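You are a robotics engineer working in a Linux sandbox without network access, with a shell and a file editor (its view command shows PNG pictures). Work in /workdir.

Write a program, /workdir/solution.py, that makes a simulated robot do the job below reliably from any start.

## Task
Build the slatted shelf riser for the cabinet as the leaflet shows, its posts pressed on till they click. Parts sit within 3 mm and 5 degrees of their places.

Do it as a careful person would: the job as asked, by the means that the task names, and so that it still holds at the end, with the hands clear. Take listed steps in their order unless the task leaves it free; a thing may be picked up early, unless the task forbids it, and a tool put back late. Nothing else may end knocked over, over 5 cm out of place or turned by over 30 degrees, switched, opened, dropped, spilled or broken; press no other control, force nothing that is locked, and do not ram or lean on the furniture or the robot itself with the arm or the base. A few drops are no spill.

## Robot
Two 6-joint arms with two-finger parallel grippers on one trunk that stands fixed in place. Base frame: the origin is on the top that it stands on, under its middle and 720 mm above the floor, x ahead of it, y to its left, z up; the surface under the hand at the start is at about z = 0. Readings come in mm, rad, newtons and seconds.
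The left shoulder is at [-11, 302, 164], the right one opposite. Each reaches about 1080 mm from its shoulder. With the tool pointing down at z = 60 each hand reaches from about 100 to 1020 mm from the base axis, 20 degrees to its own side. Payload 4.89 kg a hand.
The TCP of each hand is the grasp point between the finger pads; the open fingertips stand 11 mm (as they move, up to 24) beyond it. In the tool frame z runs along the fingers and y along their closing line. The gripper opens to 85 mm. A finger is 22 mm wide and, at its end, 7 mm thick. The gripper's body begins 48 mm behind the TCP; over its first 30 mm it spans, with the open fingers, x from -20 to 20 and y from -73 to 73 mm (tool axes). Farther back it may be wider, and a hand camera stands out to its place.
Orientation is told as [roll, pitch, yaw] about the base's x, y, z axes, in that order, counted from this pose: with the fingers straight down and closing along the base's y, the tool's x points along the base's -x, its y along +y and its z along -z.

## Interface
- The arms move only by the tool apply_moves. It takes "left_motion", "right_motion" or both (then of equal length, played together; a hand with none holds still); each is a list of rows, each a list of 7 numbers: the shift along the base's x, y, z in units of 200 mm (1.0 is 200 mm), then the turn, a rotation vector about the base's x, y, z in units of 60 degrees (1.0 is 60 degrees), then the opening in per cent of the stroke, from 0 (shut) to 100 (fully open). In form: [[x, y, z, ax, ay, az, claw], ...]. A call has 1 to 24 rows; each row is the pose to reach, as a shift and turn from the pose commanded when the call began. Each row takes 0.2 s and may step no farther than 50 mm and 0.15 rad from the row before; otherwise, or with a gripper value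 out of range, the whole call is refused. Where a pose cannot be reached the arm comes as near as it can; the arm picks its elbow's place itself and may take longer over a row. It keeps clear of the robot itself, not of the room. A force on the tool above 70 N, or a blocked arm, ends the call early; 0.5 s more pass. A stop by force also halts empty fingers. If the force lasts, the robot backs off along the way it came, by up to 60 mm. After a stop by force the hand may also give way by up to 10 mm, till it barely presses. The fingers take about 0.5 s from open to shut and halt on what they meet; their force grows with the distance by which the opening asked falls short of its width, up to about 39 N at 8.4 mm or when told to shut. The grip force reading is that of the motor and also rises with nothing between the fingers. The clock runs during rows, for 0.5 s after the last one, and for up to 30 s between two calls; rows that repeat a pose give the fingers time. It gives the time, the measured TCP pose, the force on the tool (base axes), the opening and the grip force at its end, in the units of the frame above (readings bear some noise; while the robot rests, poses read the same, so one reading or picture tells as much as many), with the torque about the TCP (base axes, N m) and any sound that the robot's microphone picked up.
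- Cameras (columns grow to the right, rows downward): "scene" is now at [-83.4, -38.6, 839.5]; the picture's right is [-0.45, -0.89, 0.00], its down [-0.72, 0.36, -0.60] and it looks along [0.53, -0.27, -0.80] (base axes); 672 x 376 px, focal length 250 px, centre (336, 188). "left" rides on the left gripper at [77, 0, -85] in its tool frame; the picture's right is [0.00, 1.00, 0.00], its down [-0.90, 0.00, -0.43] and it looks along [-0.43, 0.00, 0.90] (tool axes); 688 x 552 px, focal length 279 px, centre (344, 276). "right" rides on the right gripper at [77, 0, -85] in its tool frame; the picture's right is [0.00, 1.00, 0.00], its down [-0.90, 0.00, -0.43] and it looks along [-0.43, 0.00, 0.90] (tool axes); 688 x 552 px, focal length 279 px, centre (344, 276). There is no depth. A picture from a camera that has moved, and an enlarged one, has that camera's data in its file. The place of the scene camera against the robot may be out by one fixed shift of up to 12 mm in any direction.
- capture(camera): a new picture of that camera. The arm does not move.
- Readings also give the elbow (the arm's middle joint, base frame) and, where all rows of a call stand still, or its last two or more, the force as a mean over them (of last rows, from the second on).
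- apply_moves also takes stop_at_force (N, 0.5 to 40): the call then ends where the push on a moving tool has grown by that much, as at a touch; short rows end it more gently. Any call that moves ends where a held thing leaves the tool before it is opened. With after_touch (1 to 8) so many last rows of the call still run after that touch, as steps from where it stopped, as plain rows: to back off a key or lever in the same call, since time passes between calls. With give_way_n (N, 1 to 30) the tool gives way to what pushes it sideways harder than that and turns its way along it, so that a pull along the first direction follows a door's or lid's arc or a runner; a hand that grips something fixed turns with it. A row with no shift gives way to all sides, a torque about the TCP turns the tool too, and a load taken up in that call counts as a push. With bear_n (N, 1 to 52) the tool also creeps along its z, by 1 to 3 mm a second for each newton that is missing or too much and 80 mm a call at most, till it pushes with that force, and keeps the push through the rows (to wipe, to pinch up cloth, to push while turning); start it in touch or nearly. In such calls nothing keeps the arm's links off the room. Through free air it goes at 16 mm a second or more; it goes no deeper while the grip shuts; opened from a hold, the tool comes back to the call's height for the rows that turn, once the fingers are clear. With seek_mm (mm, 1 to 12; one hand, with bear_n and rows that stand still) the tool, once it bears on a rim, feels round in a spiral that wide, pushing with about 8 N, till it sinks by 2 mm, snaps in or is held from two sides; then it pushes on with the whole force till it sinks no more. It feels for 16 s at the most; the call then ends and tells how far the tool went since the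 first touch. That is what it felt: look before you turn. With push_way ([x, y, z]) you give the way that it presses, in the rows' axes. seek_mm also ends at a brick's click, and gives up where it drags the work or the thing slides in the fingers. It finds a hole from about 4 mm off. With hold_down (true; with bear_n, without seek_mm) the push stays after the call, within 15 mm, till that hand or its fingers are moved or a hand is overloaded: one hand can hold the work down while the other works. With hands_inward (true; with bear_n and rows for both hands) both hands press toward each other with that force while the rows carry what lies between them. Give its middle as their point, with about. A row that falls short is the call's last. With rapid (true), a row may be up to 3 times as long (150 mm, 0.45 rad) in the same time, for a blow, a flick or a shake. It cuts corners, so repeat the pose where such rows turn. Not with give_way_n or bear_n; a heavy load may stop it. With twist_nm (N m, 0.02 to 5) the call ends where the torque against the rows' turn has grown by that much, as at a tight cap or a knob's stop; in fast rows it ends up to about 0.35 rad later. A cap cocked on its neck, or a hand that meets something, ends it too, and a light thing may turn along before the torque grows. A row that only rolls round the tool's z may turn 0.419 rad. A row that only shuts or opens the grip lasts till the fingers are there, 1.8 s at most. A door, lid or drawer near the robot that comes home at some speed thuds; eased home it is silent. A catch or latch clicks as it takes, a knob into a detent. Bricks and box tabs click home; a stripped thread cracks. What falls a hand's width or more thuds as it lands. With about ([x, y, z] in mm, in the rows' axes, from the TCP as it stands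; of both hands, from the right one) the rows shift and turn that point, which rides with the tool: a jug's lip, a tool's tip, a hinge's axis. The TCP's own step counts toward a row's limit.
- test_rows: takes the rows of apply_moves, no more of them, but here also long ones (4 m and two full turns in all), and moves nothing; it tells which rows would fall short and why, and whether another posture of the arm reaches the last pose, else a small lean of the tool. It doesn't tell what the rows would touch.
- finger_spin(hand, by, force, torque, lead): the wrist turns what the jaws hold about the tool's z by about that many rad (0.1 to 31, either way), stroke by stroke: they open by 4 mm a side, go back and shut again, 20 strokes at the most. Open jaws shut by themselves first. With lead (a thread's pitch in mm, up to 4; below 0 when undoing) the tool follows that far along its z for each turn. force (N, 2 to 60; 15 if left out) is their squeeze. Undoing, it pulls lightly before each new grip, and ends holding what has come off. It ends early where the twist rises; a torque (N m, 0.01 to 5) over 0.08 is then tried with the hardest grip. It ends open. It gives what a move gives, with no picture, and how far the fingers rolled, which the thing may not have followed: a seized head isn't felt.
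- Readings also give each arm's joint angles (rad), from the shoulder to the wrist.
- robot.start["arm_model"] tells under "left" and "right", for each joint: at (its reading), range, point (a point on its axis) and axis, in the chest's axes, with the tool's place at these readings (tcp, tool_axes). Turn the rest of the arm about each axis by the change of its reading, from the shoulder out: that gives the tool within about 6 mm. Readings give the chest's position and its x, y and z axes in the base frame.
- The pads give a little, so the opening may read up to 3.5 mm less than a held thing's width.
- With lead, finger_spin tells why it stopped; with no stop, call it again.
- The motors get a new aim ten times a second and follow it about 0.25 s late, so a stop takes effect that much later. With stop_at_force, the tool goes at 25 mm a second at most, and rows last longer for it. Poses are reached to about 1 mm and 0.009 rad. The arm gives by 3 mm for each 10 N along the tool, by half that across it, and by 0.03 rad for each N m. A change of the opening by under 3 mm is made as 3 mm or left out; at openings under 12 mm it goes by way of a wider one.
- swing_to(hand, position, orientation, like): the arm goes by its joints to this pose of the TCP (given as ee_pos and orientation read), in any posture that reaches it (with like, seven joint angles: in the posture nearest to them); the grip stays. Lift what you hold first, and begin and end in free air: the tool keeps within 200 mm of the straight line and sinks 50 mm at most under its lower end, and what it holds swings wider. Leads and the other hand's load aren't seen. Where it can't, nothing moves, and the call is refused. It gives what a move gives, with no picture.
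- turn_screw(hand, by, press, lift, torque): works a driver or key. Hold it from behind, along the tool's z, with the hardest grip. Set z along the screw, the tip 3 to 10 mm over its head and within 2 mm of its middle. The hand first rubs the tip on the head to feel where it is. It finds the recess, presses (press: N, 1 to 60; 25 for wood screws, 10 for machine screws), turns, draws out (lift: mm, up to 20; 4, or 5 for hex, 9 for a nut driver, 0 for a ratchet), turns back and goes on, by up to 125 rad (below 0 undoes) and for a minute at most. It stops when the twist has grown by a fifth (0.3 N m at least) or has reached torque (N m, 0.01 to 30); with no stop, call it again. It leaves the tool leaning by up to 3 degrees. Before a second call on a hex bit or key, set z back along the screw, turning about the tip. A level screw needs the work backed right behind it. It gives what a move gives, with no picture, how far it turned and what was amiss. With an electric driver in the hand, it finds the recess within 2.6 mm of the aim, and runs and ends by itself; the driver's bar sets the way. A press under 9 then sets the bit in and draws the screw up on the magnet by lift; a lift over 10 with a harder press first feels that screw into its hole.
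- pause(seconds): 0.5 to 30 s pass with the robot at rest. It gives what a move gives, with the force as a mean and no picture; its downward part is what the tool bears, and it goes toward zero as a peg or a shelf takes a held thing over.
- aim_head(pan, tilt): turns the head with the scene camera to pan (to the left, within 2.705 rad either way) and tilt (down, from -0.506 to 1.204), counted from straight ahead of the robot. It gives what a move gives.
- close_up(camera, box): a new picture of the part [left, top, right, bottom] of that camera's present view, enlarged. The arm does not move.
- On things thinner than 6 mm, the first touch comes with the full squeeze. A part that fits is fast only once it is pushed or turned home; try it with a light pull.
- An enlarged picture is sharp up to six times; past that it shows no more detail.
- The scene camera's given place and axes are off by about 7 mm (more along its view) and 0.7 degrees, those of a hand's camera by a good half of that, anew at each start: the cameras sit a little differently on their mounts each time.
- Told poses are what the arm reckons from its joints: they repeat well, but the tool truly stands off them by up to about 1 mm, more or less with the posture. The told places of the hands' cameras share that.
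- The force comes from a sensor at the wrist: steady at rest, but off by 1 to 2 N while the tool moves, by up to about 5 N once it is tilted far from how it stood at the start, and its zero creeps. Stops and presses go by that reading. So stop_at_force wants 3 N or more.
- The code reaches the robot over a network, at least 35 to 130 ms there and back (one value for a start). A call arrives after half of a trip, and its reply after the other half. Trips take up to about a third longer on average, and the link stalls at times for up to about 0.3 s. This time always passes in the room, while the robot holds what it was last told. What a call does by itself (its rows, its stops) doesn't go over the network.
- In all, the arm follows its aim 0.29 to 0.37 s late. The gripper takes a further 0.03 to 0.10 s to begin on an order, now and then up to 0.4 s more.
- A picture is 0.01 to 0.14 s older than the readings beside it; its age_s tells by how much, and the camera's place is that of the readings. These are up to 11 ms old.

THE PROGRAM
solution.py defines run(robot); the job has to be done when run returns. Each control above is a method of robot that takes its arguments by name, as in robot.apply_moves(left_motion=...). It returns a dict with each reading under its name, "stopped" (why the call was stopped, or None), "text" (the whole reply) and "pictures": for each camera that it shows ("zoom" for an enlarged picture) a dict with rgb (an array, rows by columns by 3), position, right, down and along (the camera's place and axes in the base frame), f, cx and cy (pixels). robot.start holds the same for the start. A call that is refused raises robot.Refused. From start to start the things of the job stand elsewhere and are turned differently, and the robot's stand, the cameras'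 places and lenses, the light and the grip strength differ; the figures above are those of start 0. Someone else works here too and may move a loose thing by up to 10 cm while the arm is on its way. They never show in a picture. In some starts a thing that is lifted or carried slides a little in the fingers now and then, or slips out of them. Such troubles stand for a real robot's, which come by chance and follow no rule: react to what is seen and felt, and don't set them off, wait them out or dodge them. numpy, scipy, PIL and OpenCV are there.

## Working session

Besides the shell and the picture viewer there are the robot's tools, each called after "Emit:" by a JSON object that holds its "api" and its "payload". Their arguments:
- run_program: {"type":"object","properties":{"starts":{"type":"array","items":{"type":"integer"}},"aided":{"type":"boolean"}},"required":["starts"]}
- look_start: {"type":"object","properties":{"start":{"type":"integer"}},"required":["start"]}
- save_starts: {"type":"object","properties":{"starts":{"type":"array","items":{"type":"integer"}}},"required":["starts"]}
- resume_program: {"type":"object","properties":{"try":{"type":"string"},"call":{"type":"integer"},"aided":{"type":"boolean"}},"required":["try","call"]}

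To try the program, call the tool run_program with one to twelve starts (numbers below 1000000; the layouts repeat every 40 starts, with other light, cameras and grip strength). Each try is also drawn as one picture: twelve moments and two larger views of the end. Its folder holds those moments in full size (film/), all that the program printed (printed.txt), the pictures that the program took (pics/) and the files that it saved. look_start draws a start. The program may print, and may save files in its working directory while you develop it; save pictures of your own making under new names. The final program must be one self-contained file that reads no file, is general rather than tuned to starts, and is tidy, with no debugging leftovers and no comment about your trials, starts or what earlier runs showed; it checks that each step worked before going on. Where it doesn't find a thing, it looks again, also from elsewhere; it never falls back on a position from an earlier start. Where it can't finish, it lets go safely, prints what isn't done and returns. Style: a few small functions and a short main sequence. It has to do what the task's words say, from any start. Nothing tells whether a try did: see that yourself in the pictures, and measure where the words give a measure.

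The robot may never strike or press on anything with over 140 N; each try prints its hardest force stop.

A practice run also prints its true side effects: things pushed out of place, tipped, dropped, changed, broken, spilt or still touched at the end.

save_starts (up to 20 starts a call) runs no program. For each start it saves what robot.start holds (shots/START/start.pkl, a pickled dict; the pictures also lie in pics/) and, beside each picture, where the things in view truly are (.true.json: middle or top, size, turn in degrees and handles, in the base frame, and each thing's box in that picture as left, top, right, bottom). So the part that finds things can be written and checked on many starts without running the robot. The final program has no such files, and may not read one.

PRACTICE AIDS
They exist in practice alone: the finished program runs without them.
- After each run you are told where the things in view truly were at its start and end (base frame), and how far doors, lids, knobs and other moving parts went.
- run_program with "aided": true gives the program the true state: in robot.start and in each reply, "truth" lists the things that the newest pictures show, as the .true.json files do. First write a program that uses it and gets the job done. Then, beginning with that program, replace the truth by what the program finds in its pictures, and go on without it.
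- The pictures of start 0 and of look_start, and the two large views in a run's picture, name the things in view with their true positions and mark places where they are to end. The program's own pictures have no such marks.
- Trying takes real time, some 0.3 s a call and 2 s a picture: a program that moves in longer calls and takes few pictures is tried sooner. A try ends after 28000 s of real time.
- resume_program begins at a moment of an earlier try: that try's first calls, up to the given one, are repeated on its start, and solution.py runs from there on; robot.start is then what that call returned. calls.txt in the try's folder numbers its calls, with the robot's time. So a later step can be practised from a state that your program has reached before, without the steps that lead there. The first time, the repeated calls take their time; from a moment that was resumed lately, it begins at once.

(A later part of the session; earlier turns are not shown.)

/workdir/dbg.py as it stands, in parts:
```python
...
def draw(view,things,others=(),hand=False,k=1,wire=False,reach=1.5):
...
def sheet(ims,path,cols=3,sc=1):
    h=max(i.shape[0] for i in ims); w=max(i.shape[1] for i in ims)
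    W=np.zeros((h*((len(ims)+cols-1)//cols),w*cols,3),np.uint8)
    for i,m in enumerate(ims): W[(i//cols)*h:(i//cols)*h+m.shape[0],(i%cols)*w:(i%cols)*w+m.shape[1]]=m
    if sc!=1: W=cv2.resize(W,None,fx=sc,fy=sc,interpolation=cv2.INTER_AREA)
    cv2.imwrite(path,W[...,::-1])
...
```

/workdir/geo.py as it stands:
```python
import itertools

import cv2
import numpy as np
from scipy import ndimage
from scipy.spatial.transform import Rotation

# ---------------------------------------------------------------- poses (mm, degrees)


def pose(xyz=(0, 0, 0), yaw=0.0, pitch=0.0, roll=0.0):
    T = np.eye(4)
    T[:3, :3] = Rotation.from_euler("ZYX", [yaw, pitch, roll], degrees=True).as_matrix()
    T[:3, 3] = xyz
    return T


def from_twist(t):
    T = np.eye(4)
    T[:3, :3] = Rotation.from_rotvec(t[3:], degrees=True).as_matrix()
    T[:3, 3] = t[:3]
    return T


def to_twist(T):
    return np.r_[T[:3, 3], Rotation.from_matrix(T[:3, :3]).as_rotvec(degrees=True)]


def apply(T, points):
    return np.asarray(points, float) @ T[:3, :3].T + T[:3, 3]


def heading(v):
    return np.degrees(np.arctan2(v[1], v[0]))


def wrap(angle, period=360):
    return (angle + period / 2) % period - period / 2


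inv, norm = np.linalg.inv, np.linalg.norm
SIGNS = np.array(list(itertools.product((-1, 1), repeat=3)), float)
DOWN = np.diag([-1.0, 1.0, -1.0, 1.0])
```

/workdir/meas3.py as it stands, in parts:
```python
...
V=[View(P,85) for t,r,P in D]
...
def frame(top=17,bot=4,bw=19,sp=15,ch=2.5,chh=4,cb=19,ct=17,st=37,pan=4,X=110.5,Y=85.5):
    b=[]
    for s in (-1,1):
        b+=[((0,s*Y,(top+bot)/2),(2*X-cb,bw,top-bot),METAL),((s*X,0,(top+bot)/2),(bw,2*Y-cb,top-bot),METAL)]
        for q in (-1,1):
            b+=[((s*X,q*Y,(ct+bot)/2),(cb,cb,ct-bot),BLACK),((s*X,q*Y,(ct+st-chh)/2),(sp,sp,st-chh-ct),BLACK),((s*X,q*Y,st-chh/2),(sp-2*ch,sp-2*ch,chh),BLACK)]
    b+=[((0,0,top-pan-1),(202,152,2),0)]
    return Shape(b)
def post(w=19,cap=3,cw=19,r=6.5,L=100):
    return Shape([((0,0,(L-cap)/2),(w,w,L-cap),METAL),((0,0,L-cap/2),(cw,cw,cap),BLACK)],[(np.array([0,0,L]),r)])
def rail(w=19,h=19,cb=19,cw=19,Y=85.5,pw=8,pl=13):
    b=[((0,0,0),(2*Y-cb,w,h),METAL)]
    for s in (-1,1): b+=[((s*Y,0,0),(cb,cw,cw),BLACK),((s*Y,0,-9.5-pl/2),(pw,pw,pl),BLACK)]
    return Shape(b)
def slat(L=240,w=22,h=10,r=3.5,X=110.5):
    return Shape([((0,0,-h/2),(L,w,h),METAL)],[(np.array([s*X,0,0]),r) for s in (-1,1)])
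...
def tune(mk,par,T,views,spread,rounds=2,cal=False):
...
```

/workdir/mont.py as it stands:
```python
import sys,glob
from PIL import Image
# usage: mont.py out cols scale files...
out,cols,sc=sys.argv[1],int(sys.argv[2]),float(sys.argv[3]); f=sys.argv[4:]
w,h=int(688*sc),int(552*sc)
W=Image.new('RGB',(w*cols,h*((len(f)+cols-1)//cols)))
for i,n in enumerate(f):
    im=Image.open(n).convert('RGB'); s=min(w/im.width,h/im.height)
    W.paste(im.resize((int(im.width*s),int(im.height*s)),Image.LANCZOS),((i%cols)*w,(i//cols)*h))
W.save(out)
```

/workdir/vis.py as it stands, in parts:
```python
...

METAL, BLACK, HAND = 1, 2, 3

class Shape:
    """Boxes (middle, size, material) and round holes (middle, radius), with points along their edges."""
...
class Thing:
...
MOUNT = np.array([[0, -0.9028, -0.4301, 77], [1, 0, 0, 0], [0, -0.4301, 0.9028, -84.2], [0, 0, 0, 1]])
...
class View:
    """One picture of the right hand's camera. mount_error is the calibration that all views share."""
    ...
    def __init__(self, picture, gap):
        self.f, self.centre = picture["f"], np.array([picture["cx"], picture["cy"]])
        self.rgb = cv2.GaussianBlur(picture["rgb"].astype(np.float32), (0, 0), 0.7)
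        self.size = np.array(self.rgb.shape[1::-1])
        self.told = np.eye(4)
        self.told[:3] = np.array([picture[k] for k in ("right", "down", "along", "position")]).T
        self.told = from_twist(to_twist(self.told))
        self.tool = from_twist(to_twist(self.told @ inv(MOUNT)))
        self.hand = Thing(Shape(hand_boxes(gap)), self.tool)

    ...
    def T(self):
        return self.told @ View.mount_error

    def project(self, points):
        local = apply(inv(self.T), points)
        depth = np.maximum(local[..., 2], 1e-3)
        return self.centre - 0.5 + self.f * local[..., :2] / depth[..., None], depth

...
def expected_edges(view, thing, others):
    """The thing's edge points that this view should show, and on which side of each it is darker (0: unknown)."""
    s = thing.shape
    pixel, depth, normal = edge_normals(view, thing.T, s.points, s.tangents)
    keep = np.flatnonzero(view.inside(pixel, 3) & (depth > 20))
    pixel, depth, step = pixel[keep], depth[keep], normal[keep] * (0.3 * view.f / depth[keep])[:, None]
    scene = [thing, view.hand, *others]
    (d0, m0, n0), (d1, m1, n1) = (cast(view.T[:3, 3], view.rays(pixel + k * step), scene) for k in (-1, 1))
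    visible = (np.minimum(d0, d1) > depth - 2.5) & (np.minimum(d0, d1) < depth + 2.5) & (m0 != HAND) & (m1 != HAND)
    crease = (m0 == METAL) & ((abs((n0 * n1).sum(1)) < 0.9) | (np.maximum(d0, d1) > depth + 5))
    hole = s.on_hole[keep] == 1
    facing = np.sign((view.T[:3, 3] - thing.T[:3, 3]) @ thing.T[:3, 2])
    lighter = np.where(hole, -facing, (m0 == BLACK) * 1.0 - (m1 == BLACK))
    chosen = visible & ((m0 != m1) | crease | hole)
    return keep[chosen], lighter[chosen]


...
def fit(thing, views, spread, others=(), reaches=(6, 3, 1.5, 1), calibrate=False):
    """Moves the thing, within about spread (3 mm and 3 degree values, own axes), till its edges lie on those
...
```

View /tmp/m0.png

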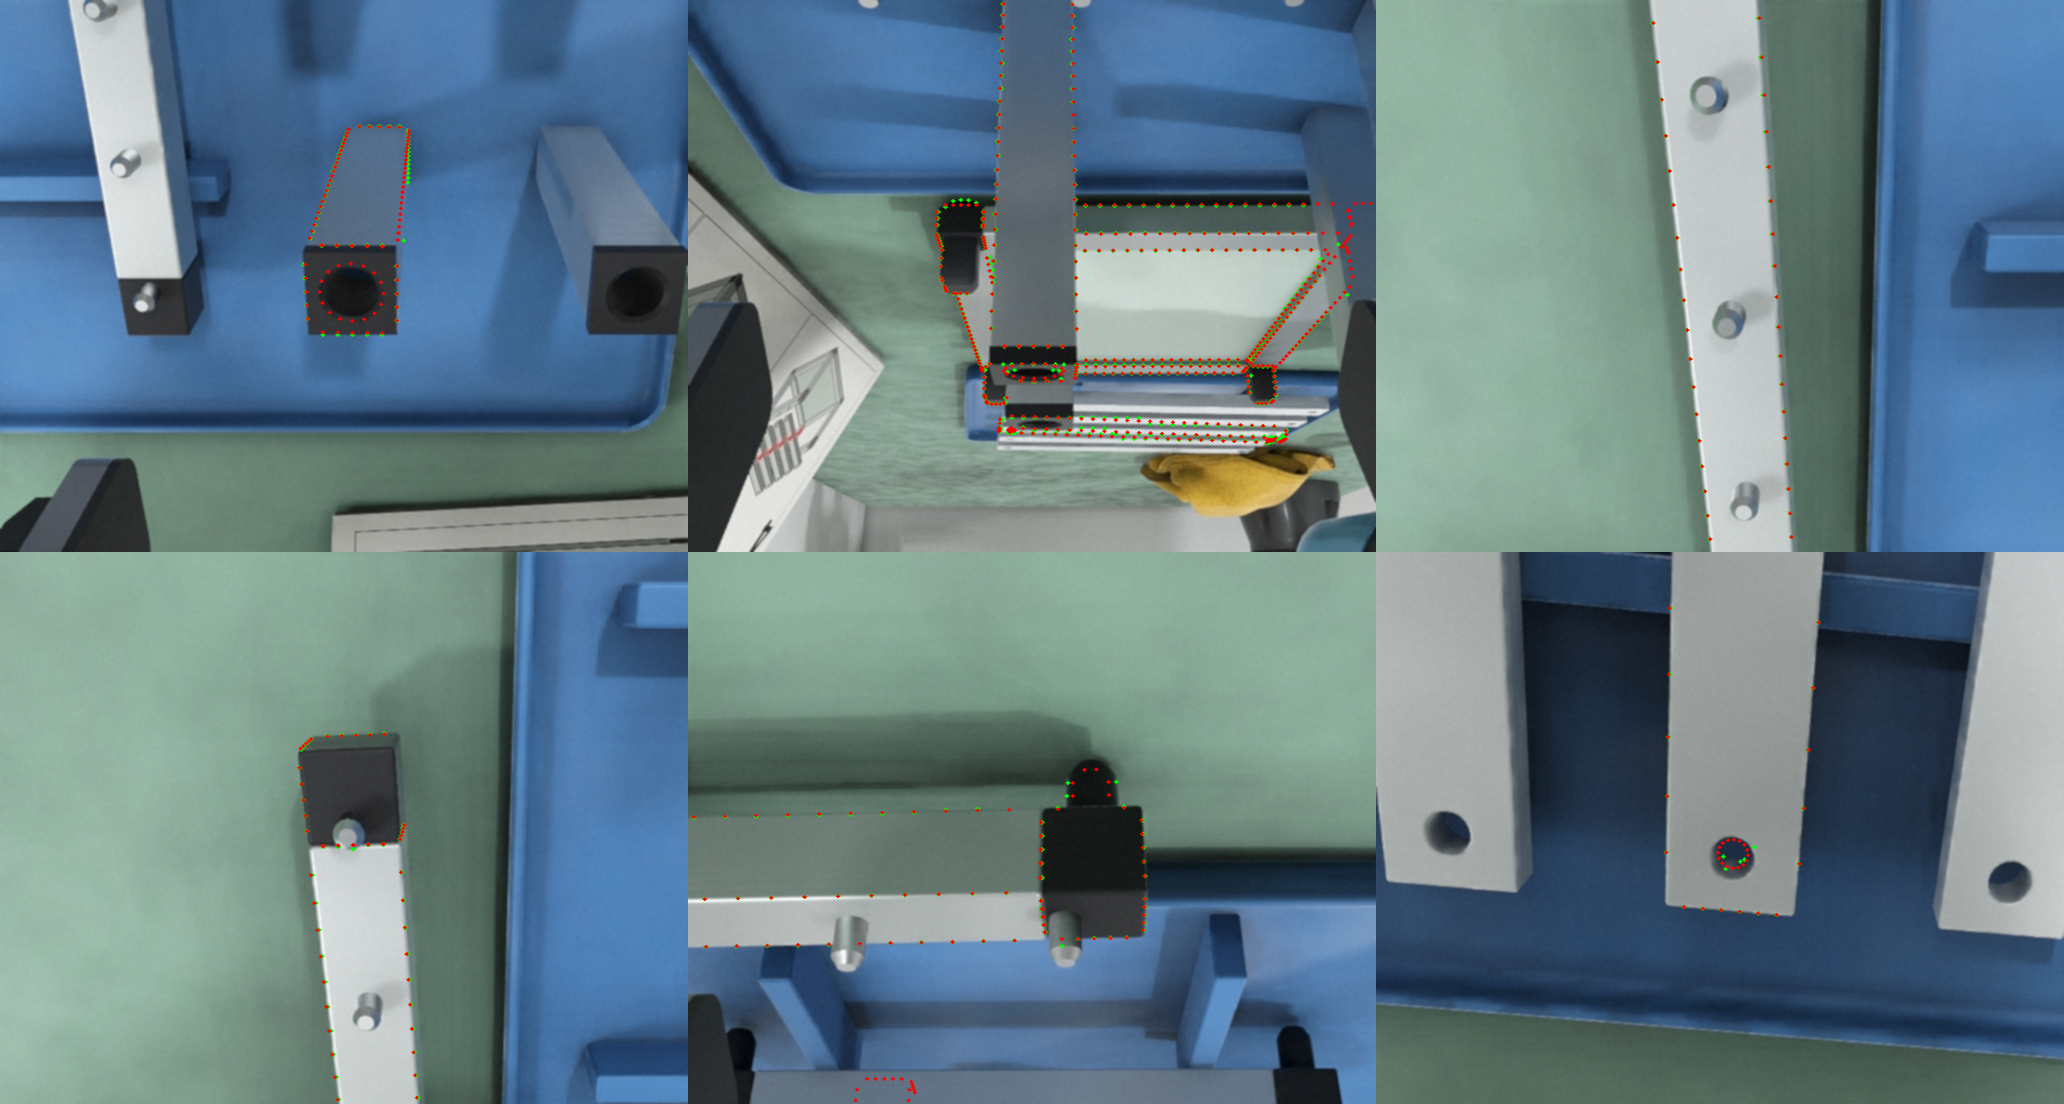

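```bash
cd /workdir; sed -i 's/np.where(hole, -facing,/np.where(hole, facing,/' vis.py; cat > meas4.py <<'E'
from meas3 import *
F=Thing(frame(top=17,bw=18.7,sp=14.2,ch=1.6,chh=3.5,cb=19,ct=17,st=37,pan=4),pose([340,-450,0],-90))
fit(F,V[:10],[5,5,.1,.01,.01,3],calibrate=True,reaches=(8,6,4,3,2,1.5,1,1)); print(F.T[:3,3],to_twist(View.mount_error))
S=Thing(slat(),pose([314,-153,24],-6)); print(fit(S,V[20:],[3,3,3,1,1,3]),to_twist(S.T))
S=tune(slat,dict(w=22,h=10,r=3.5,X=110.5),S.T,V[20:],[3,3,3,1,1,3])
P=Thing(post(),pose([390,-700,4])); print(fit(P,V[10:14],[3,3,3,1,1,3]),to_twist(P.T))
P=tune(post,dict(w=19,cap=3,cw=19,r=6.5),P.T,V[10:14],[3,3,3,1,1,3])
R=Thing(rail(w=18.7,h=18.7,cb=18.8,cw=18.7),pose([405,-891,24.5],2)); print(fit(R,V[14:20],[3,3,3,2,2,3]),to_twist(R.T))
ims=[]
for i in (15,17,19):
    G=Thing(R.shape,R.T.copy()); fit(G,[V[i-1],V[i]],[1,1,1,.5,.5,.5],reaches=(1.5,1))
    im=draw(V[i],[G])
    a=np.radians(np.arange(0,360,30))
    for x in (-80,-40,0,40,80):
        for r,z in ((1.75,18.5),(2.8,16.5),(2.8,9.5)):
            for p in V[i].project(apply(G.T,np.c_[x+r*np.cos(a),r*np.sin(a),z+0*a]))[0]: cv2.circle(im,tuple(np.clip(p*16,-1e4,1e5).astype(int).tolist()),12,(255,0,255),-1,cv2.LINE_AA,4)
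    ims.append(im)
sheet(ims,'/tmp/m0.png')
E
python3 meas4.py
```

```text
[(0, 'cal'), (1, 'cal'), (2, 'cal'), (3, 'cal'), (4, 'corner'), (5, 'cornerz'), (6, 'corner'), (7, 'cornerz'), (8, 'corner'), (9, 'cornerz'), (10, 'post'), (11, 'postz'), (12, 'post'), (13, 'postz'), (14, 'rail'), (15, 'railz'), (16, 'rail'), (17, 'railz'), (18, 'rail'), (19, 'railz'), (20, 'slat'), (21, 'slatz'), (22, 'slat')]
[ 339.28 -449.52   -0.03] [-0.25 -3.15 -4.38  0.09  0.11  0.21]
0.9763313609467456 [ 314.04 -153.15   25.02   -0.1     0.22   -5.52]
{'w': np.float64(22.39), 'h': np.float64(9.72), 'r': np.float64(3.45), 'X': np.float64(110.49)} 0.171 [ 314.22 -153.22   25.06] [-0.25 -3.15 -4.38  0.09  0.11  0.21]
{'w': np.float64(22.35), 'h': np.float64(9.32), 'r': np.float64(3.54), 'X': np.float64(110.49)} 0.148 [ 314.3  -153.21   25.24] [-0.25 -3.15 -4.38  0.09  0.11  0.21]
0.7035040431266847 [ 389.61 -698.33    3.82    0.4     0.11   -1.15]
{'w': np.float64(18.68), 'cap': np.float64(3.8), 'cw': np.float64(18.83), 'r': np.float64(6.18)} 0.382 [ 389.57 -698.51    4.52] [-0.25 -3.15 -4.38  0.09  0.11  0.21]
{'w': np.float64(18.66), 'cap': np.float64(4.15), 'cw': np.float64(18.79), 'r': np.float64(6.58)} 0.36 [ 389.58 -698.61    4.68] [-0.25 -3.15 -4.38  0.09  0.11  0.21]
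0.9161676646706587 [ 404.55 -889.29   24.69    1.78    0.26    2.2 ]
```

View /tmp/m0.png

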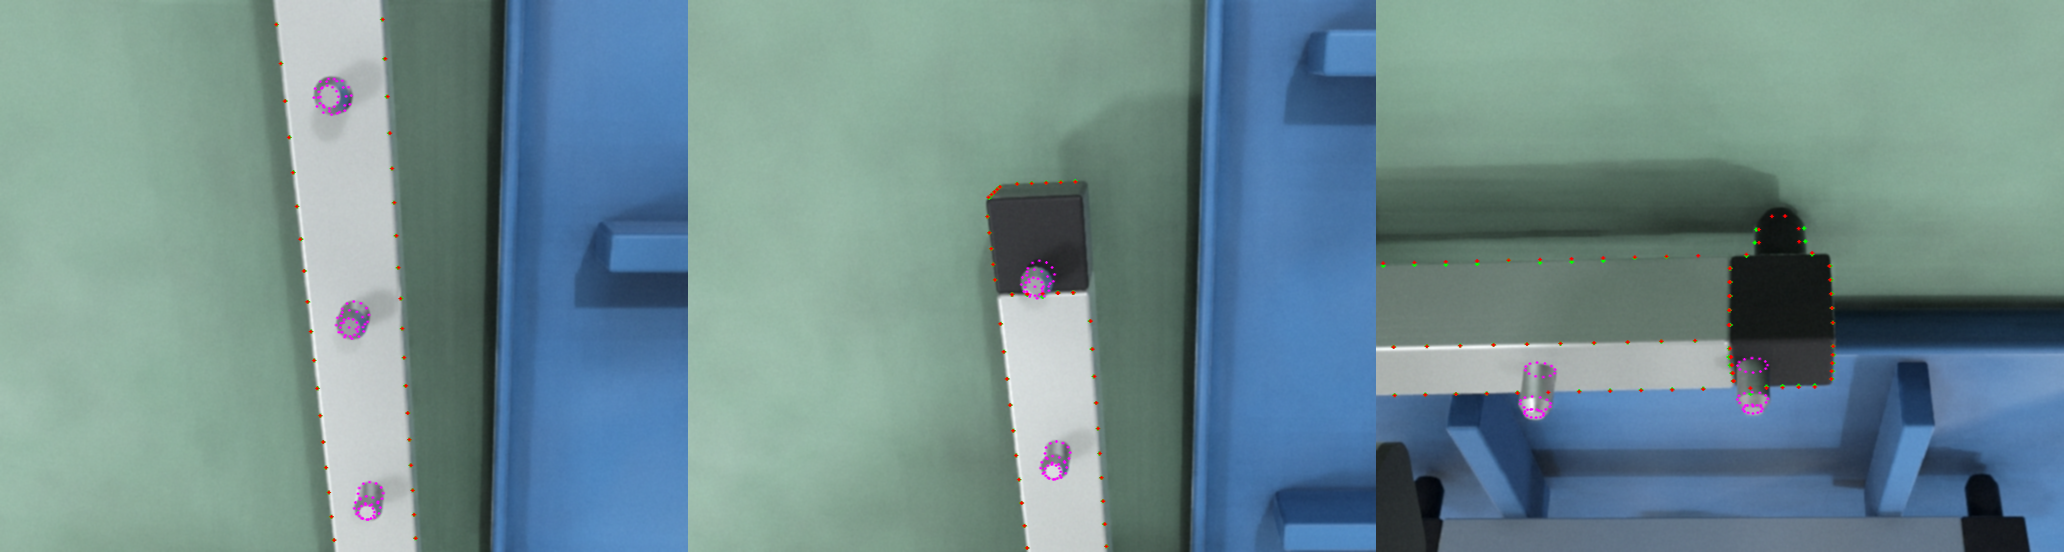

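```bash
cd /workdir
cat > find.py <<'E'
from vis import *

# ---------------------------------------------------------------- the parts

HALF_LONG, HALF_SHORT = 110.5, 85.5
BAR_TOP, SPIGOT_TOP = 16.5, 37.0
PINS = (-80, -40, 0, 40, 80)
CORNERS = [(a * HALF_LONG, b * HALF_SHORT) for a in (-1, 1) for b in (-1, 1)]

FRAME = Shape([((0, b * HALF_SHORT, 9.5), (202, 18.7, 14), METAL) for b in (-1, 1)]
              + [((a * HALF_LONG, 0, 9.5), (18.7, 152, 14), METAL) for a in (-1, 1)]
              + [((0, 0, 11.5), (202, 152, 2), 0)]
              + [((x, y, z), size, BLACK) for x, y in CORNERS
                 for z, size in ((9.5, (19, 19, 14)), (25, (14.2, 14.2, 17)), (35.25, (11, 11, 3.5)))])
POST = Shape([((0, 0, -1.75), (18.7, 18.7, 96.5), METAL), ((0, 0, 48.25), (18.9, 18.9, 3.5), BLACK)])
RAIL = Shape([((0, 0, 0), (152, 18.7, 18.7), METAL)]
             + [((b * HALF_SHORT, 0, z), size, BLACK) for b in (-1, 1)
                for z, size in ((0, (18.9, 18.7, 18.7)), (-16.5, (8, 8, 14)))]
             + [((x, 0, 13.8), (5, 5, 9), PIN) for x in PINS])
SLAT = Shape([((0, 0, 0), (240, 22, 10), METAL)], [(np.array([a * HALF_LONG, 0, 5]), 3.5) for a in (-1, 1)])

# ---------------------------------------------------------------- finding parts anywhere on the bench

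AREA, CELL = np.array([[0, -1150], [700, 350]]), 2.0
WHITE, DARK, GREEN, OTHER = range(4)


def colour_classes(view):
    """Per pixel: how surely it is bright metal, black plastic, the green bench top, and not bright metal."""
    if view.classes is None:
        r, g, b = np.log(view.rgb + 8).transpose(2, 0, 1)
        greenness, blueness, light = g - (r + b) / 2, (b - r) / 2, view.rgb.mean(2)
        soft = lambda x: np.clip(x + 0.5, 0, 1)
        plain = soft((0.2 - abs(blueness)) / 0.06)
        green = plain * soft((greenness - 0.095) / 0.03)
        bench = light[green > 0.9]
        light = light / (np.percentile(bench, 70) if bench.size > 2000 else 150)
        white = (plain - green) * soft((light - 0.85) / 0.2)
        dark = plain * soft((0.11 - greenness) / 0.04) * soft((0.58 - light) / 0.15)
        view.classes = np.dstack([white, dark, green, 1 - white]).astype(np.float32)
    return view.classes


def hand_mask(view):
    mask = np.zeros(view.rgb.shape[:2], np.uint8)
    for corners in view.hand.shape.corners:
        pixels = np.clip(view.project(apply(view.tool, corners))[0], -2000, 2000)
        cv2.fillConvexPoly(mask, cv2.convexHull(pixels.astype(np.int32)), 1)
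    return cv2.dilate(mask, np.ones((7, 7), np.uint8))


def top_views(views, height):
    """The colour classes of each view laid onto the level plane at this height, and where each view sees it."""
    xs, ys = (np.arange(low, high, CELL) for low, high in AREA.T)
    grid = np.dstack([*np.meshgrid(xs, ys), np.full((len(ys), len(xs)), height)])
    layers, seen = [], []
    for view in views:
        pixels = np.clip(view.project(grid)[0], -9, 9999).astype(np.float32)
        layers.append(cv2.remap(colour_classes(view), pixels, None, cv2.INTER_LINEAR))
        seen.append(cv2.remap(1 - hand_mask(view), pixels, None, cv2.INTER_NEAREST))
    return np.array(layers), np.array(seen, np.float32)[..., None]


def match_pattern(views, height, patches, period, count):
    """Best level poses of a pattern of patches (x, y, length, width, colour class) seen from above."""
    layers, seen = top_views(views, height)
    plan = (layers * seen).sum(0) / np.maximum(seen.sum(0), 1.5)
    rows, columns = np.nonzero(seen.sum(0)[..., 0] > 1)
    outline = cv2.convexHull(np.c_[columns, rows].astype(np.int32))[:, 0]
    best, best_yaw = np.zeros(plan.shape[:2], np.float32), np.zeros(plan.shape[:2])
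    for yaw in np.arange(0, period, 3.0):
        turn = pose(yaw=-yaw)[:2, :2]
        low, high = (outline @ turn.T).min(0), (outline @ turn.T).max(0)
        M, size = np.c_[turn, -low], tuple((high - low).astype(int) + 1)
        turned, score, means = cv2.warpAffine(plan, M, size), 1.0, {}
        for x, y, length, width, colour in patches:
            if (length, width, colour) not in means:
                box = (int(length / CELL) | 1, int(width / CELL) | 1)
                means[length, width, colour] = cv2.blur(np.ascontiguousarray(turned[..., colour]), box)
            shift = np.array([[1, 0, -round(x / CELL)], [0, 1, -round(y / CELL)]], float)
            score = score * cv2.warpAffine(means[length, width, colour], shift, size, flags=cv2.INTER_NEAREST)
        score = cv2.warpAffine(score, M, plan.shape[1::-1], flags=cv2.WARP_INVERSE_MAP | cv2.INTER_LINEAR)
        best_yaw[score > best] = yaw
        best = np.maximum(best, score)
    found = []
    while len(found) < count and best.max() > 0.4 ** len(patches):
        row, column = np.unravel_index(best.argmax(), best.shape)
        found.append((best.max() ** (1 / len(patches)), pose([*(AREA[0] + CELL * np.array([column, row])), height], best_yaw[row, column])))
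        cv2.circle(best, (int(column), int(row)), int(18 / CELL), 0, -1)
    return found


FRAME_PATTERN = ([(x, y, 14, 14, DARK) for x, y in CORNERS] + [(0, b * HALF_SHORT, 180, 10, WHITE) for b in (-1, 1)]
                 + [(a * HALF_LONG, 0, 130, 10, WHITE) for a in (-1, 1)])
CAP_PATTERN = [(0, 0, 14, 14, DARK)]
RAIL_PATTERN = [(0, 0, 130, 10, WHITE)] * 2 + [(b * HALF_SHORT, 0, 14, 14, DARK) for b in (-1, 1)]
SLAT_PATTERN = [(0, 0, 230, 14, WHITE)] * 2 + [(a * 128, 0, 6, 14, OTHER) for a in (-1, 1)] + [(0, b * 24, 200, 6, OTHER) for b in (-1, 1)]
E
sed -i 's/^METAL, BLACK, HAND = 1, 2, 3/METAL, BLACK, PIN, HAND = 1, 2, 3, 4/; s/        self.hand = Thing(Shape(hand_boxes(gap)), self.tool)/        self.hand, self.classes = Thing(Shape(hand_boxes(gap)), self.tool), None/' vis.py
cat > t_find.py <<'E'
import pickle,time
from dbg import *
from find import *
ims=[]
for s in (2,7,16,18):
    o=pickle.load(open(f'runs/007_start{s}/survey.pkl','rb'))
    V=[View(c['pictures']['right'],85) for _,c in o]
    tr={(t['name'],tuple(t['centre'])):t for _,c in o for t in c['truth']}
    print('==',s)
    for name,h,pat,per,n in (('riser frame',22,FRAME_PATTERN,180,2),('corner post',104,CAP_PATTERN,1,7),('side rail',32,RAIL_PATTERN,180,6),('slat',24,SLAT_PATTERN,180,8)):
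        t0=time.time(); f=match_pattern(V,h,pat,per,n)
        C=np.array([t['centre'][:2] for t in tr.values() if t['name']==name])
        print(name,round(time.time()-t0,1),[(round(float(sc),2),int(norm(C-T[:2,3],axis=1).min())) for sc,T in f])
    ims+= [(colour_classes(v)[...,[0,2,1]]*255).astype(np.uint8) for v in V[:2]]
sheet(ims,'/tmp/m0.png',4,0.6)
E
python3 t_find.py
```

```text
== 2
riser frame 0.9 [(0.8, 2)]
corner post 0.1 [(0.98, 2), (0.97, 3), (0.95, 5), (0.92, 1), (0.66, 417), (0.64, 430), (0.6, 396)]
side rail 0.5 [(0.86, 298), (0.8, 2), (0.79, 356), (0.6, 7), (0.56, 339), (0.54, 339)]
slat 0.7 [(1.0, 6), (1.0, 7), (0.99, 9), (0.99, 8), (0.87, 11), (0.85, 24), (0.84, 17), (0.84, 25)]
== 7
riser frame 0.9 [(0.73, 3)]
corner post 0.1 [(1.0, 4), (1.0, 4), (1.0, 4), (1.0, 2), (0.99, 318), (0.63, 80), (0.58, 187)]
side rail 0.6 [(0.93, 2), (0.92, 5), (0.87, 207), (0.67, 418), (0.53, 378), (0.52, 360)]
slat 0.7 [(0.86, 38), (0.86, 38), (0.83, 619), (0.83, 620), (0.82, 622), (0.81, 619), (0.81, 50), (0.8, 56)]
== 16
riser frame 0.9 [(0.82, 5)]
corner post 0.1 [(1.0, 7), (1.0, 6), (0.98, 4), (0.97, 4), (0.67, 98), (0.66, 465), (0.6, 236)]
side rail 0.6 [(0.9, 214), (0.88, 432), (0.86, 4), (0.78, 6), (0.48, 534), (0.47, 480)]
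slat 0.8 [(1.0, 5), (1.0, 6), (1.0, 4), (1.0, 3), (1.0, 5), (0.87, 582), (0.86, 15), (0.86, 613)]
== 18
riser frame 0.8 [(0.87, 5)]
corner post 0.1 [(1.0, 4), (1.0, 4), (1.0, 5), (0.98, 4), (0.51, 297), (0.5, 108), (0.5, 378)]
side rail 0.4 [(0.94, 299), (0.92, 350), (0.84, 7), (0.69, 6), (0.55, 332), (0.53, 316)]
slat 0.6 [(0.99, 6), (0.99, 10), (0.99, 7), (0.98, 7), (0.9, 24), (0.9, 26), (0.9, 26), (0.87, 9)]
```

View /tmp/m0.png

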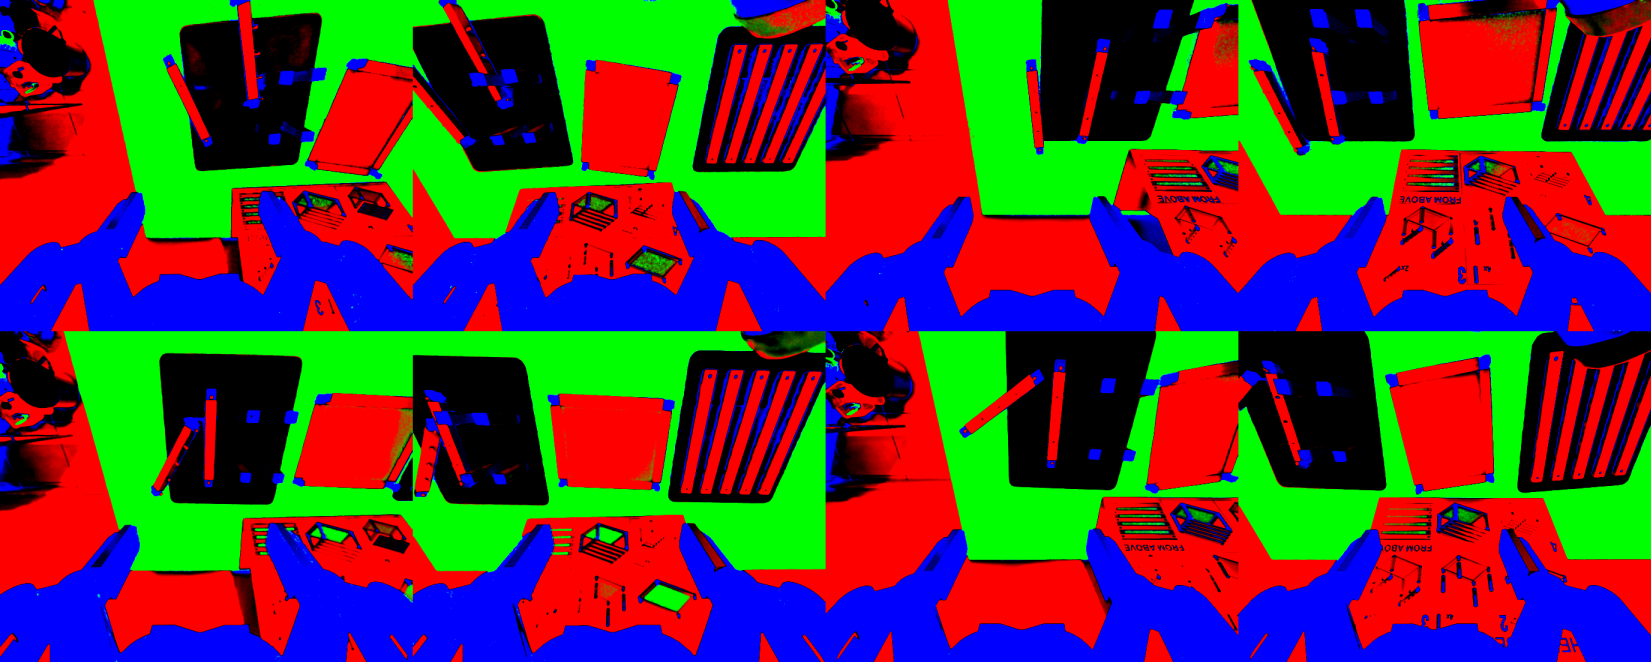

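```bash
cd /workdir; cat > arm.py <<'E'
from find import *

# ---------------------------------------------------------------- moving an arm


class Failed(Exception):
    """A step did not work."""


def shifted(T, offset):
    return pose(offset) @ T


def between(A, B, share):
    T = from_twist(share * to_twist(B @ inv(A))) @ A
    T[:3, 3] = A[:3, 3] + share * (B[:3, 3] - A[:3, 3])
    return T


class Arm:
    def __init__(self, robot, side):
        self.robot, self.side, self.opening, self.bias = robot, side, 85.0, np.zeros(3)
        self.base = np.array([*robot.start["arm_model"][side]["point"][0][:2], 0])
        self.read(robot.start)

    def read(self, reply):
        get = lambda name: np.array(reply[f"{self.side}_{name}"])
        self.T = pose(get("ee_pos") + self.bias, *np.degrees(get("orientation"))[::-1]) @ DOWN
        self.gap, self.force, self.text = float(get("finger_gap")), get("contact_force"), reply["text"]
        self.reply = reply  #dev

    def motion(self, origin, poses):
        turns = [to_twist(T @ inv(origin))[3:] / 60 for T in poses]
        rows = [[*(T[:3, 3] - origin[:3, 3]) / 200, *turn, self.opening / 0.85] for T, turn in zip(poses, turns)]
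        return {f"{self.side}_motion": np.round(rows, 6).tolist()}

    def move(self, *poses, step=40, **options):
        """Goes through the poses, step mm a row at most. False if something stopped it."""
        path = [self.T]
        for T in poses:
            start = path[-1]
            n = int(max(norm(T[:3, 3] - start[:3, 3]) / step, norm(to_twist(T @ inv(start))[3:]) / 7)) + 1
            path += [between(start, T, (k + 1) / n) for k in range(n)]
        path += [path[-1]] * 2
        for k in range(0, len(path) - 1, 24):
            reply = self.robot.apply_moves(**self.motion(path[k], path[k + 1:k + 25]), **options)
            self.read(reply)
            if reply["stopped"]:
                break
        log_move(self, poses, options)  #dev
        return not reply["stopped"]

    def set_fingers(self, opening):
        self.opening = opening
        self.move(self.T, self.T)

    def reaches(self, poses):
        return "short" not in self.robot.test_rows(**self.motion(self.T, poses))["text"]

    def look(self, at=None, zoom=1):
        if at is None:
            picture = self.robot.capture(camera=self.side)["pictures"][self.side]
        else:
            local = apply(inv(self.T @ MOUNT @ View.mount_error), at)
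            size = (IMAGE / zoom).astype(int)
            corner = np.clip(IMAGE / 2 + FOCAL * local[:2] / local[2] - size / 2, 0, IMAGE - size).astype(int)
            picture = self.robot.close_up(camera=self.side, box=[*corner.tolist(), *(corner + size).tolist()])["pictures"]["zoom"]
        view = View(picture, self.gap)
        self.bias += 0.3 * (view.tool[:3, 3] - self.T[:3, 3])
        self.T = view.tool
        return view


IMAGE, FOCAL = np.array([688, 552]), 279
E
cat > dev.py <<'E'
import pickle, json
np.set_printoptions(precision=2, suppress=True, linewidth=200)
LOG = open("log.txt", "w")
def log(*a):
    print(*a, file=LOG, flush=True)
def brief(T):
    return np.r_[T[:3, 3], Rotation.from_matrix(T[:3, :3]).as_euler("ZYX", degrees=True)]
def log_move(arm, poses, options):
    r = arm.reply
    extra = {k: v for k, v in r.items() if not k.startswith(("left_", "right_", "chest", "head", "text", "pictures", "time_s", "truth", "right joints", "left joints")) and v}
    T = poses[-1]
    log(f"  {arm.side[0]} t={r['time_s']} to", brief(T @ DOWN).round(1), "err", np.r_[arm.T[:3, 3] - T[:3, 3], to_twist(arm.T @ inv(T))[3:]], "F", arm.force, "gap", arm.gap, options or "", extra or "")
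RECORDS = []
def record(tag, things, views, others=()):
    RECORDS.append(dict(tag=tag, things=[(getattr(t, "name", ""), t.shape.mid, t.T.copy()) for t in things], others=[(t.shape.mid, t.T.copy()) for t in others], cal=View.mount_error.copy(),
                        views=[(v.told[:3, 3].copy(), v.f, v.centre.copy(), getattr(v, "gap", 85)) for v in views]))
    pickle.dump(RECORDS, open("records.pkl", "wb"))
E
sed -i 's/        self.hand, self.classes = Thing(Shape(hand_boxes(gap)), self.tool), None/&\n        self.gap = gap  #dev/' vis.py
cat > build.py <<'E'
import sys,re
final='--final' in sys.argv
files=[a for a in sys.argv[1:] if not a.startswith('--')]
out=[]
for f in files:
    s=open(f).read()
    s=re.sub(r'^from (geo|vis|find|arm|plan|job|dev|dbg) import \*\n','',s,flags=re.M)
    if final: s=''.join(l for l in s.splitlines(True) if not l.rstrip().endswith('#dev'))
    out.append(s.strip('\n'))
open('solution.py','w').write('\n\n\n'.join(out)+'\n')
E
cat > exp1.py <<'E'
def run(robot):
    a=Arm(robot,'right'); l=Arm(robot,'left')
    l.move(shifted(l.T,[0,0,350-l.T[2,3]]),pose([420,300,350])@DOWN)
    a.move(shifted(a.T,[0,0,330-a.T[2,3]]))
    V=[]
    for y in (-850,-640,-430,-200):
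        a.move(pose([340,y,320],0,8)@DOWN); V.append(a.look())
    F=Thing(FRAME,match_pattern(V,22,FRAME_PATTERN,180,1)[0][1]); F.T[2,3]=0
    log(fit(F,V,[5,5,.1,.01,.01,3],calibrate=True,reaches=(10,6,4,3,2)),brief(F.T),to_twist(View.mount_error))
    C=[]
    for yaw in (90,0,-90):
        a.move(pose([*F.T[:2,3],210],yaw)@DOWN); C.append(a.look())
    log(fit(F,C,[5,5,.1,.01,.01,3],calibrate=True,reaches=(8,6,4,3,2,1.5,1,1)),brief(F.T),to_twist(View.mount_error))
    log('bias',a.bias)
    # drag by far right spigot
    cs=apply(F.T,[(x,y,0) for x,y in CORNERS]); c=cs[np.argmax(cs[:,0]-0.1*cs[:,1])]
    yaw=wrap(heading(F.T[:3,0]),90)
    G=pose([c[0],c[1],43],yaw)@DOWN
    a.opening=35; a.move(shifted(G,[0,0,160])); a.move(shifted(G,[0,0,40])); a.look()
    a.move(G,step=10,stop_at_force=6); a.set_fingers(0); a.look()
    a.move(shifted(G,[55,0,0]),step=6)
    a.set_fingers(35); a.move(shifted(a.T,[0,0,170]))
    F.T=shifted(F.T,[55,0,0])
    a.move(pose([*F.T[:2,3],210],0)@DOWN); v=a.look()
    log(fit(F,[v],[5,5,.5,.1,.1,3]),brief(F.T))
    caps=match_pattern(V,104,CAP_PATTERN,1,4)
    for n,(sc,T) in enumerate(sorted(caps,key=lambda c:c[1][0,3])[:2]):
        P=Thing(POST,shifted(T,[0,0,-50]))
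        a.opening=40
        a.move(shifted(a.T,[0,0,240-a.T[2,3]]),pose([*T[:2,3],240])@DOWN,pose([*T[:2,3],150])@DOWN)
        v=[a.look(),a.look(T[:3,3],3)]
        log('post',fit(P,v,[4,4,1,.5,.5,5]),brief(P.T)); record('post',[P],v)
        G=pose([0,0,40])@DOWN
        a.move(P.T@G,step=10,stop_at_force=6); a.set_fingers(0)
        a.move(shifted(a.T,[0,0,240-a.T[2,3]]))
        cs=apply(F.T,[(x,y,0) for x,y in CORNERS]); c=cs[np.argsort(-cs[:,0])[n]]
        yaw=wrap(heading(F.T[:3,0]),90)
        S=pose([c[0],c[1],BAR_TOP+50],yaw)
        a.move(shifted(S@G,[0,0,130]),shifted(S@G,[0,0,35]))
        P.T=a.T@inv(G)
        v=[a.look(),a.look(apply(P.T,[0,0,-35]),3)]
        log('held',fit(P,v,[4,.7,4,.5,4,.5]),to_twist(inv(a.T@inv(G))@P.T)); G=inv(P.T)@a.T
        F0=F.T; log('frame',fit(F,v,[3,3,.5,.05,.05,1],[P]),to_twist(inv(F0)@F.T)); record('held',[P,F],v)
        cs=apply(F.T,[(x,y,0) for x,y in CORNERS]); c=cs[np.argmin(norm(cs-c,axis=1))]
        S=pose([c[0],c[1],c[2]+BAR_TOP+50],wrap(heading(F.T[:3,0]),90))
        for h in (26,24,24,24): a.move(shifted(S@G,[0,0,h]))
        if n==0:
            for h in (18,12,8,5,3,1,0): a.move(shifted(S@G,[0,0,h]),step=2,stop_at_force=5)
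            for k in range(6):
                a.move(shifted(a.T,[0,0,-2.5]),step=1)
                if a.force[2]>45: break
        else:
            a.move(shifted(S@G,[0,0,0]),step=2,stop_at_force=5)
            a.move(a.T,a.T,a.T,a.T,a.T,a.T,a.T,a.T,a.T,a.T,a.T,a.T,bear_n=48)
            log(a.text)
        a.look()
        a.move(shifted(a.T,[0,0,max(0,a.force[2]*0.3)]),step=3)
        a.set_fingers(35); a.move(shifted(a.T,[0,0,60])); v=[a.look()]
        P.T=S.copy(); log('placed',fit(P,v,[2,2,3,1,1,2],[F]),to_twist(inv(S)@P.T)); record('placed',[P,F],v)
    a.move(shifted(a.T,[0,0,100]))
    for g in (60,20): a.set_fingers(g); a.look()
    l.move(pose([480,-130,330],0,0,-60)@DOWN); l.look()
E
python3 build.py geo.py vis.py find.py arm.py dev.py exp1.py
```

```text
(no output)
```

Emit:
{"api": "run_program", "payload": {"starts": [15]}}

```text
start 15: the program ran to its end; ended at 127 s after 85 calls; force stops 0; side effects: none; picture: runs/009_start15/film.png
truly, at the start (base frame, mm): riser frame middle [340.0, -450.0, 19.0], turned -90.0 degrees; side rail middle [340.0, -765.0, 29.0], turned -90.0 degrees; side rail middle [405.0, -891.0, 22.0], turned 92.0 degrees; slat middle [323.0, -59.0, 19.0], turned -6.0 degrees; slat middle [319.0, -106.0, 19.0], turned -6.0 degrees; slat middle [314.0, -153.0, 19.0], turned -6.0 degrees; slat middle [309.0, -200.0, 19.0], turned -6.0 degrees; slat middle [305.0, -247.0, 19.0], turned -6.0 degrees; corner post middle [290.0, -640.0, 54.0], turned -90.0 degrees; corner post middle [290.0, -700.0, 54.0], turned -90.0 degrees; corner post middle [390.0, -640.0, 54.0], turned -90.0 degrees; corner post middle [390.0, -700.0, 54.0], turned -90.0 degrees; parts tray middle [314.0, -153.0,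 7.0], turned -96.0 degrees; leaflet middle [616.0, -505.0, 133.0], turned -86.0 degrees; parts tray middle [340.0, -730.0, 11.0], turned -90.0 degrees; yellow t-shirt middle [182.0, 150.0, 22.0], its own corners (two of the hem, then the upper outer ends) [[131.0, 127.0, 3.0], [186.0, 156.0, 2.0], [214.0, 88.0, 1.0], [138.0, 265.0, 1.0]], the middle of its top edge [227.0, 185.0, 2.0], 22% lying open
truly, at the end (base frame, mm): riser frame middle [384.0, -455.0, 19.0], turned -87.0 degrees; side rail middle [340.0, -765.0, 29.0], turned -90.0 degrees; side rail middle [405.0, -891.0, 22.0], turned 92.0 degrees; slat middle [323.0, -59.0, 19.0], turned -6.0 degrees; slat middle [319.0, -106.0, 19.0], turned -6.0 degrees; slat middle [314.0, -153.0, 19.0], turned -6.0 degrees; slat middle [309.0, -200.0, 19.0], turned -6.0 degrees; slat middle [305.0, -247.0, 19.0], turned -6.0 degrees; corner post middle [290.0, -640.0, 54.0], turned -90.0 degrees; corner post middle [290.0, -700.0, 54.0], turned -90.0 degrees; corner post middle [390.0, -640.0, 54.0], turned -90.0 degrees; corner post middle [390.0, -700.0, 54.0], turned -90.0 degrees; leaflet middle [616.0, -505.0, 133.0], turned -86.0 degrees; parts tray middle [314.0, -153.0, 7.0], turned -96.0 degrees
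```

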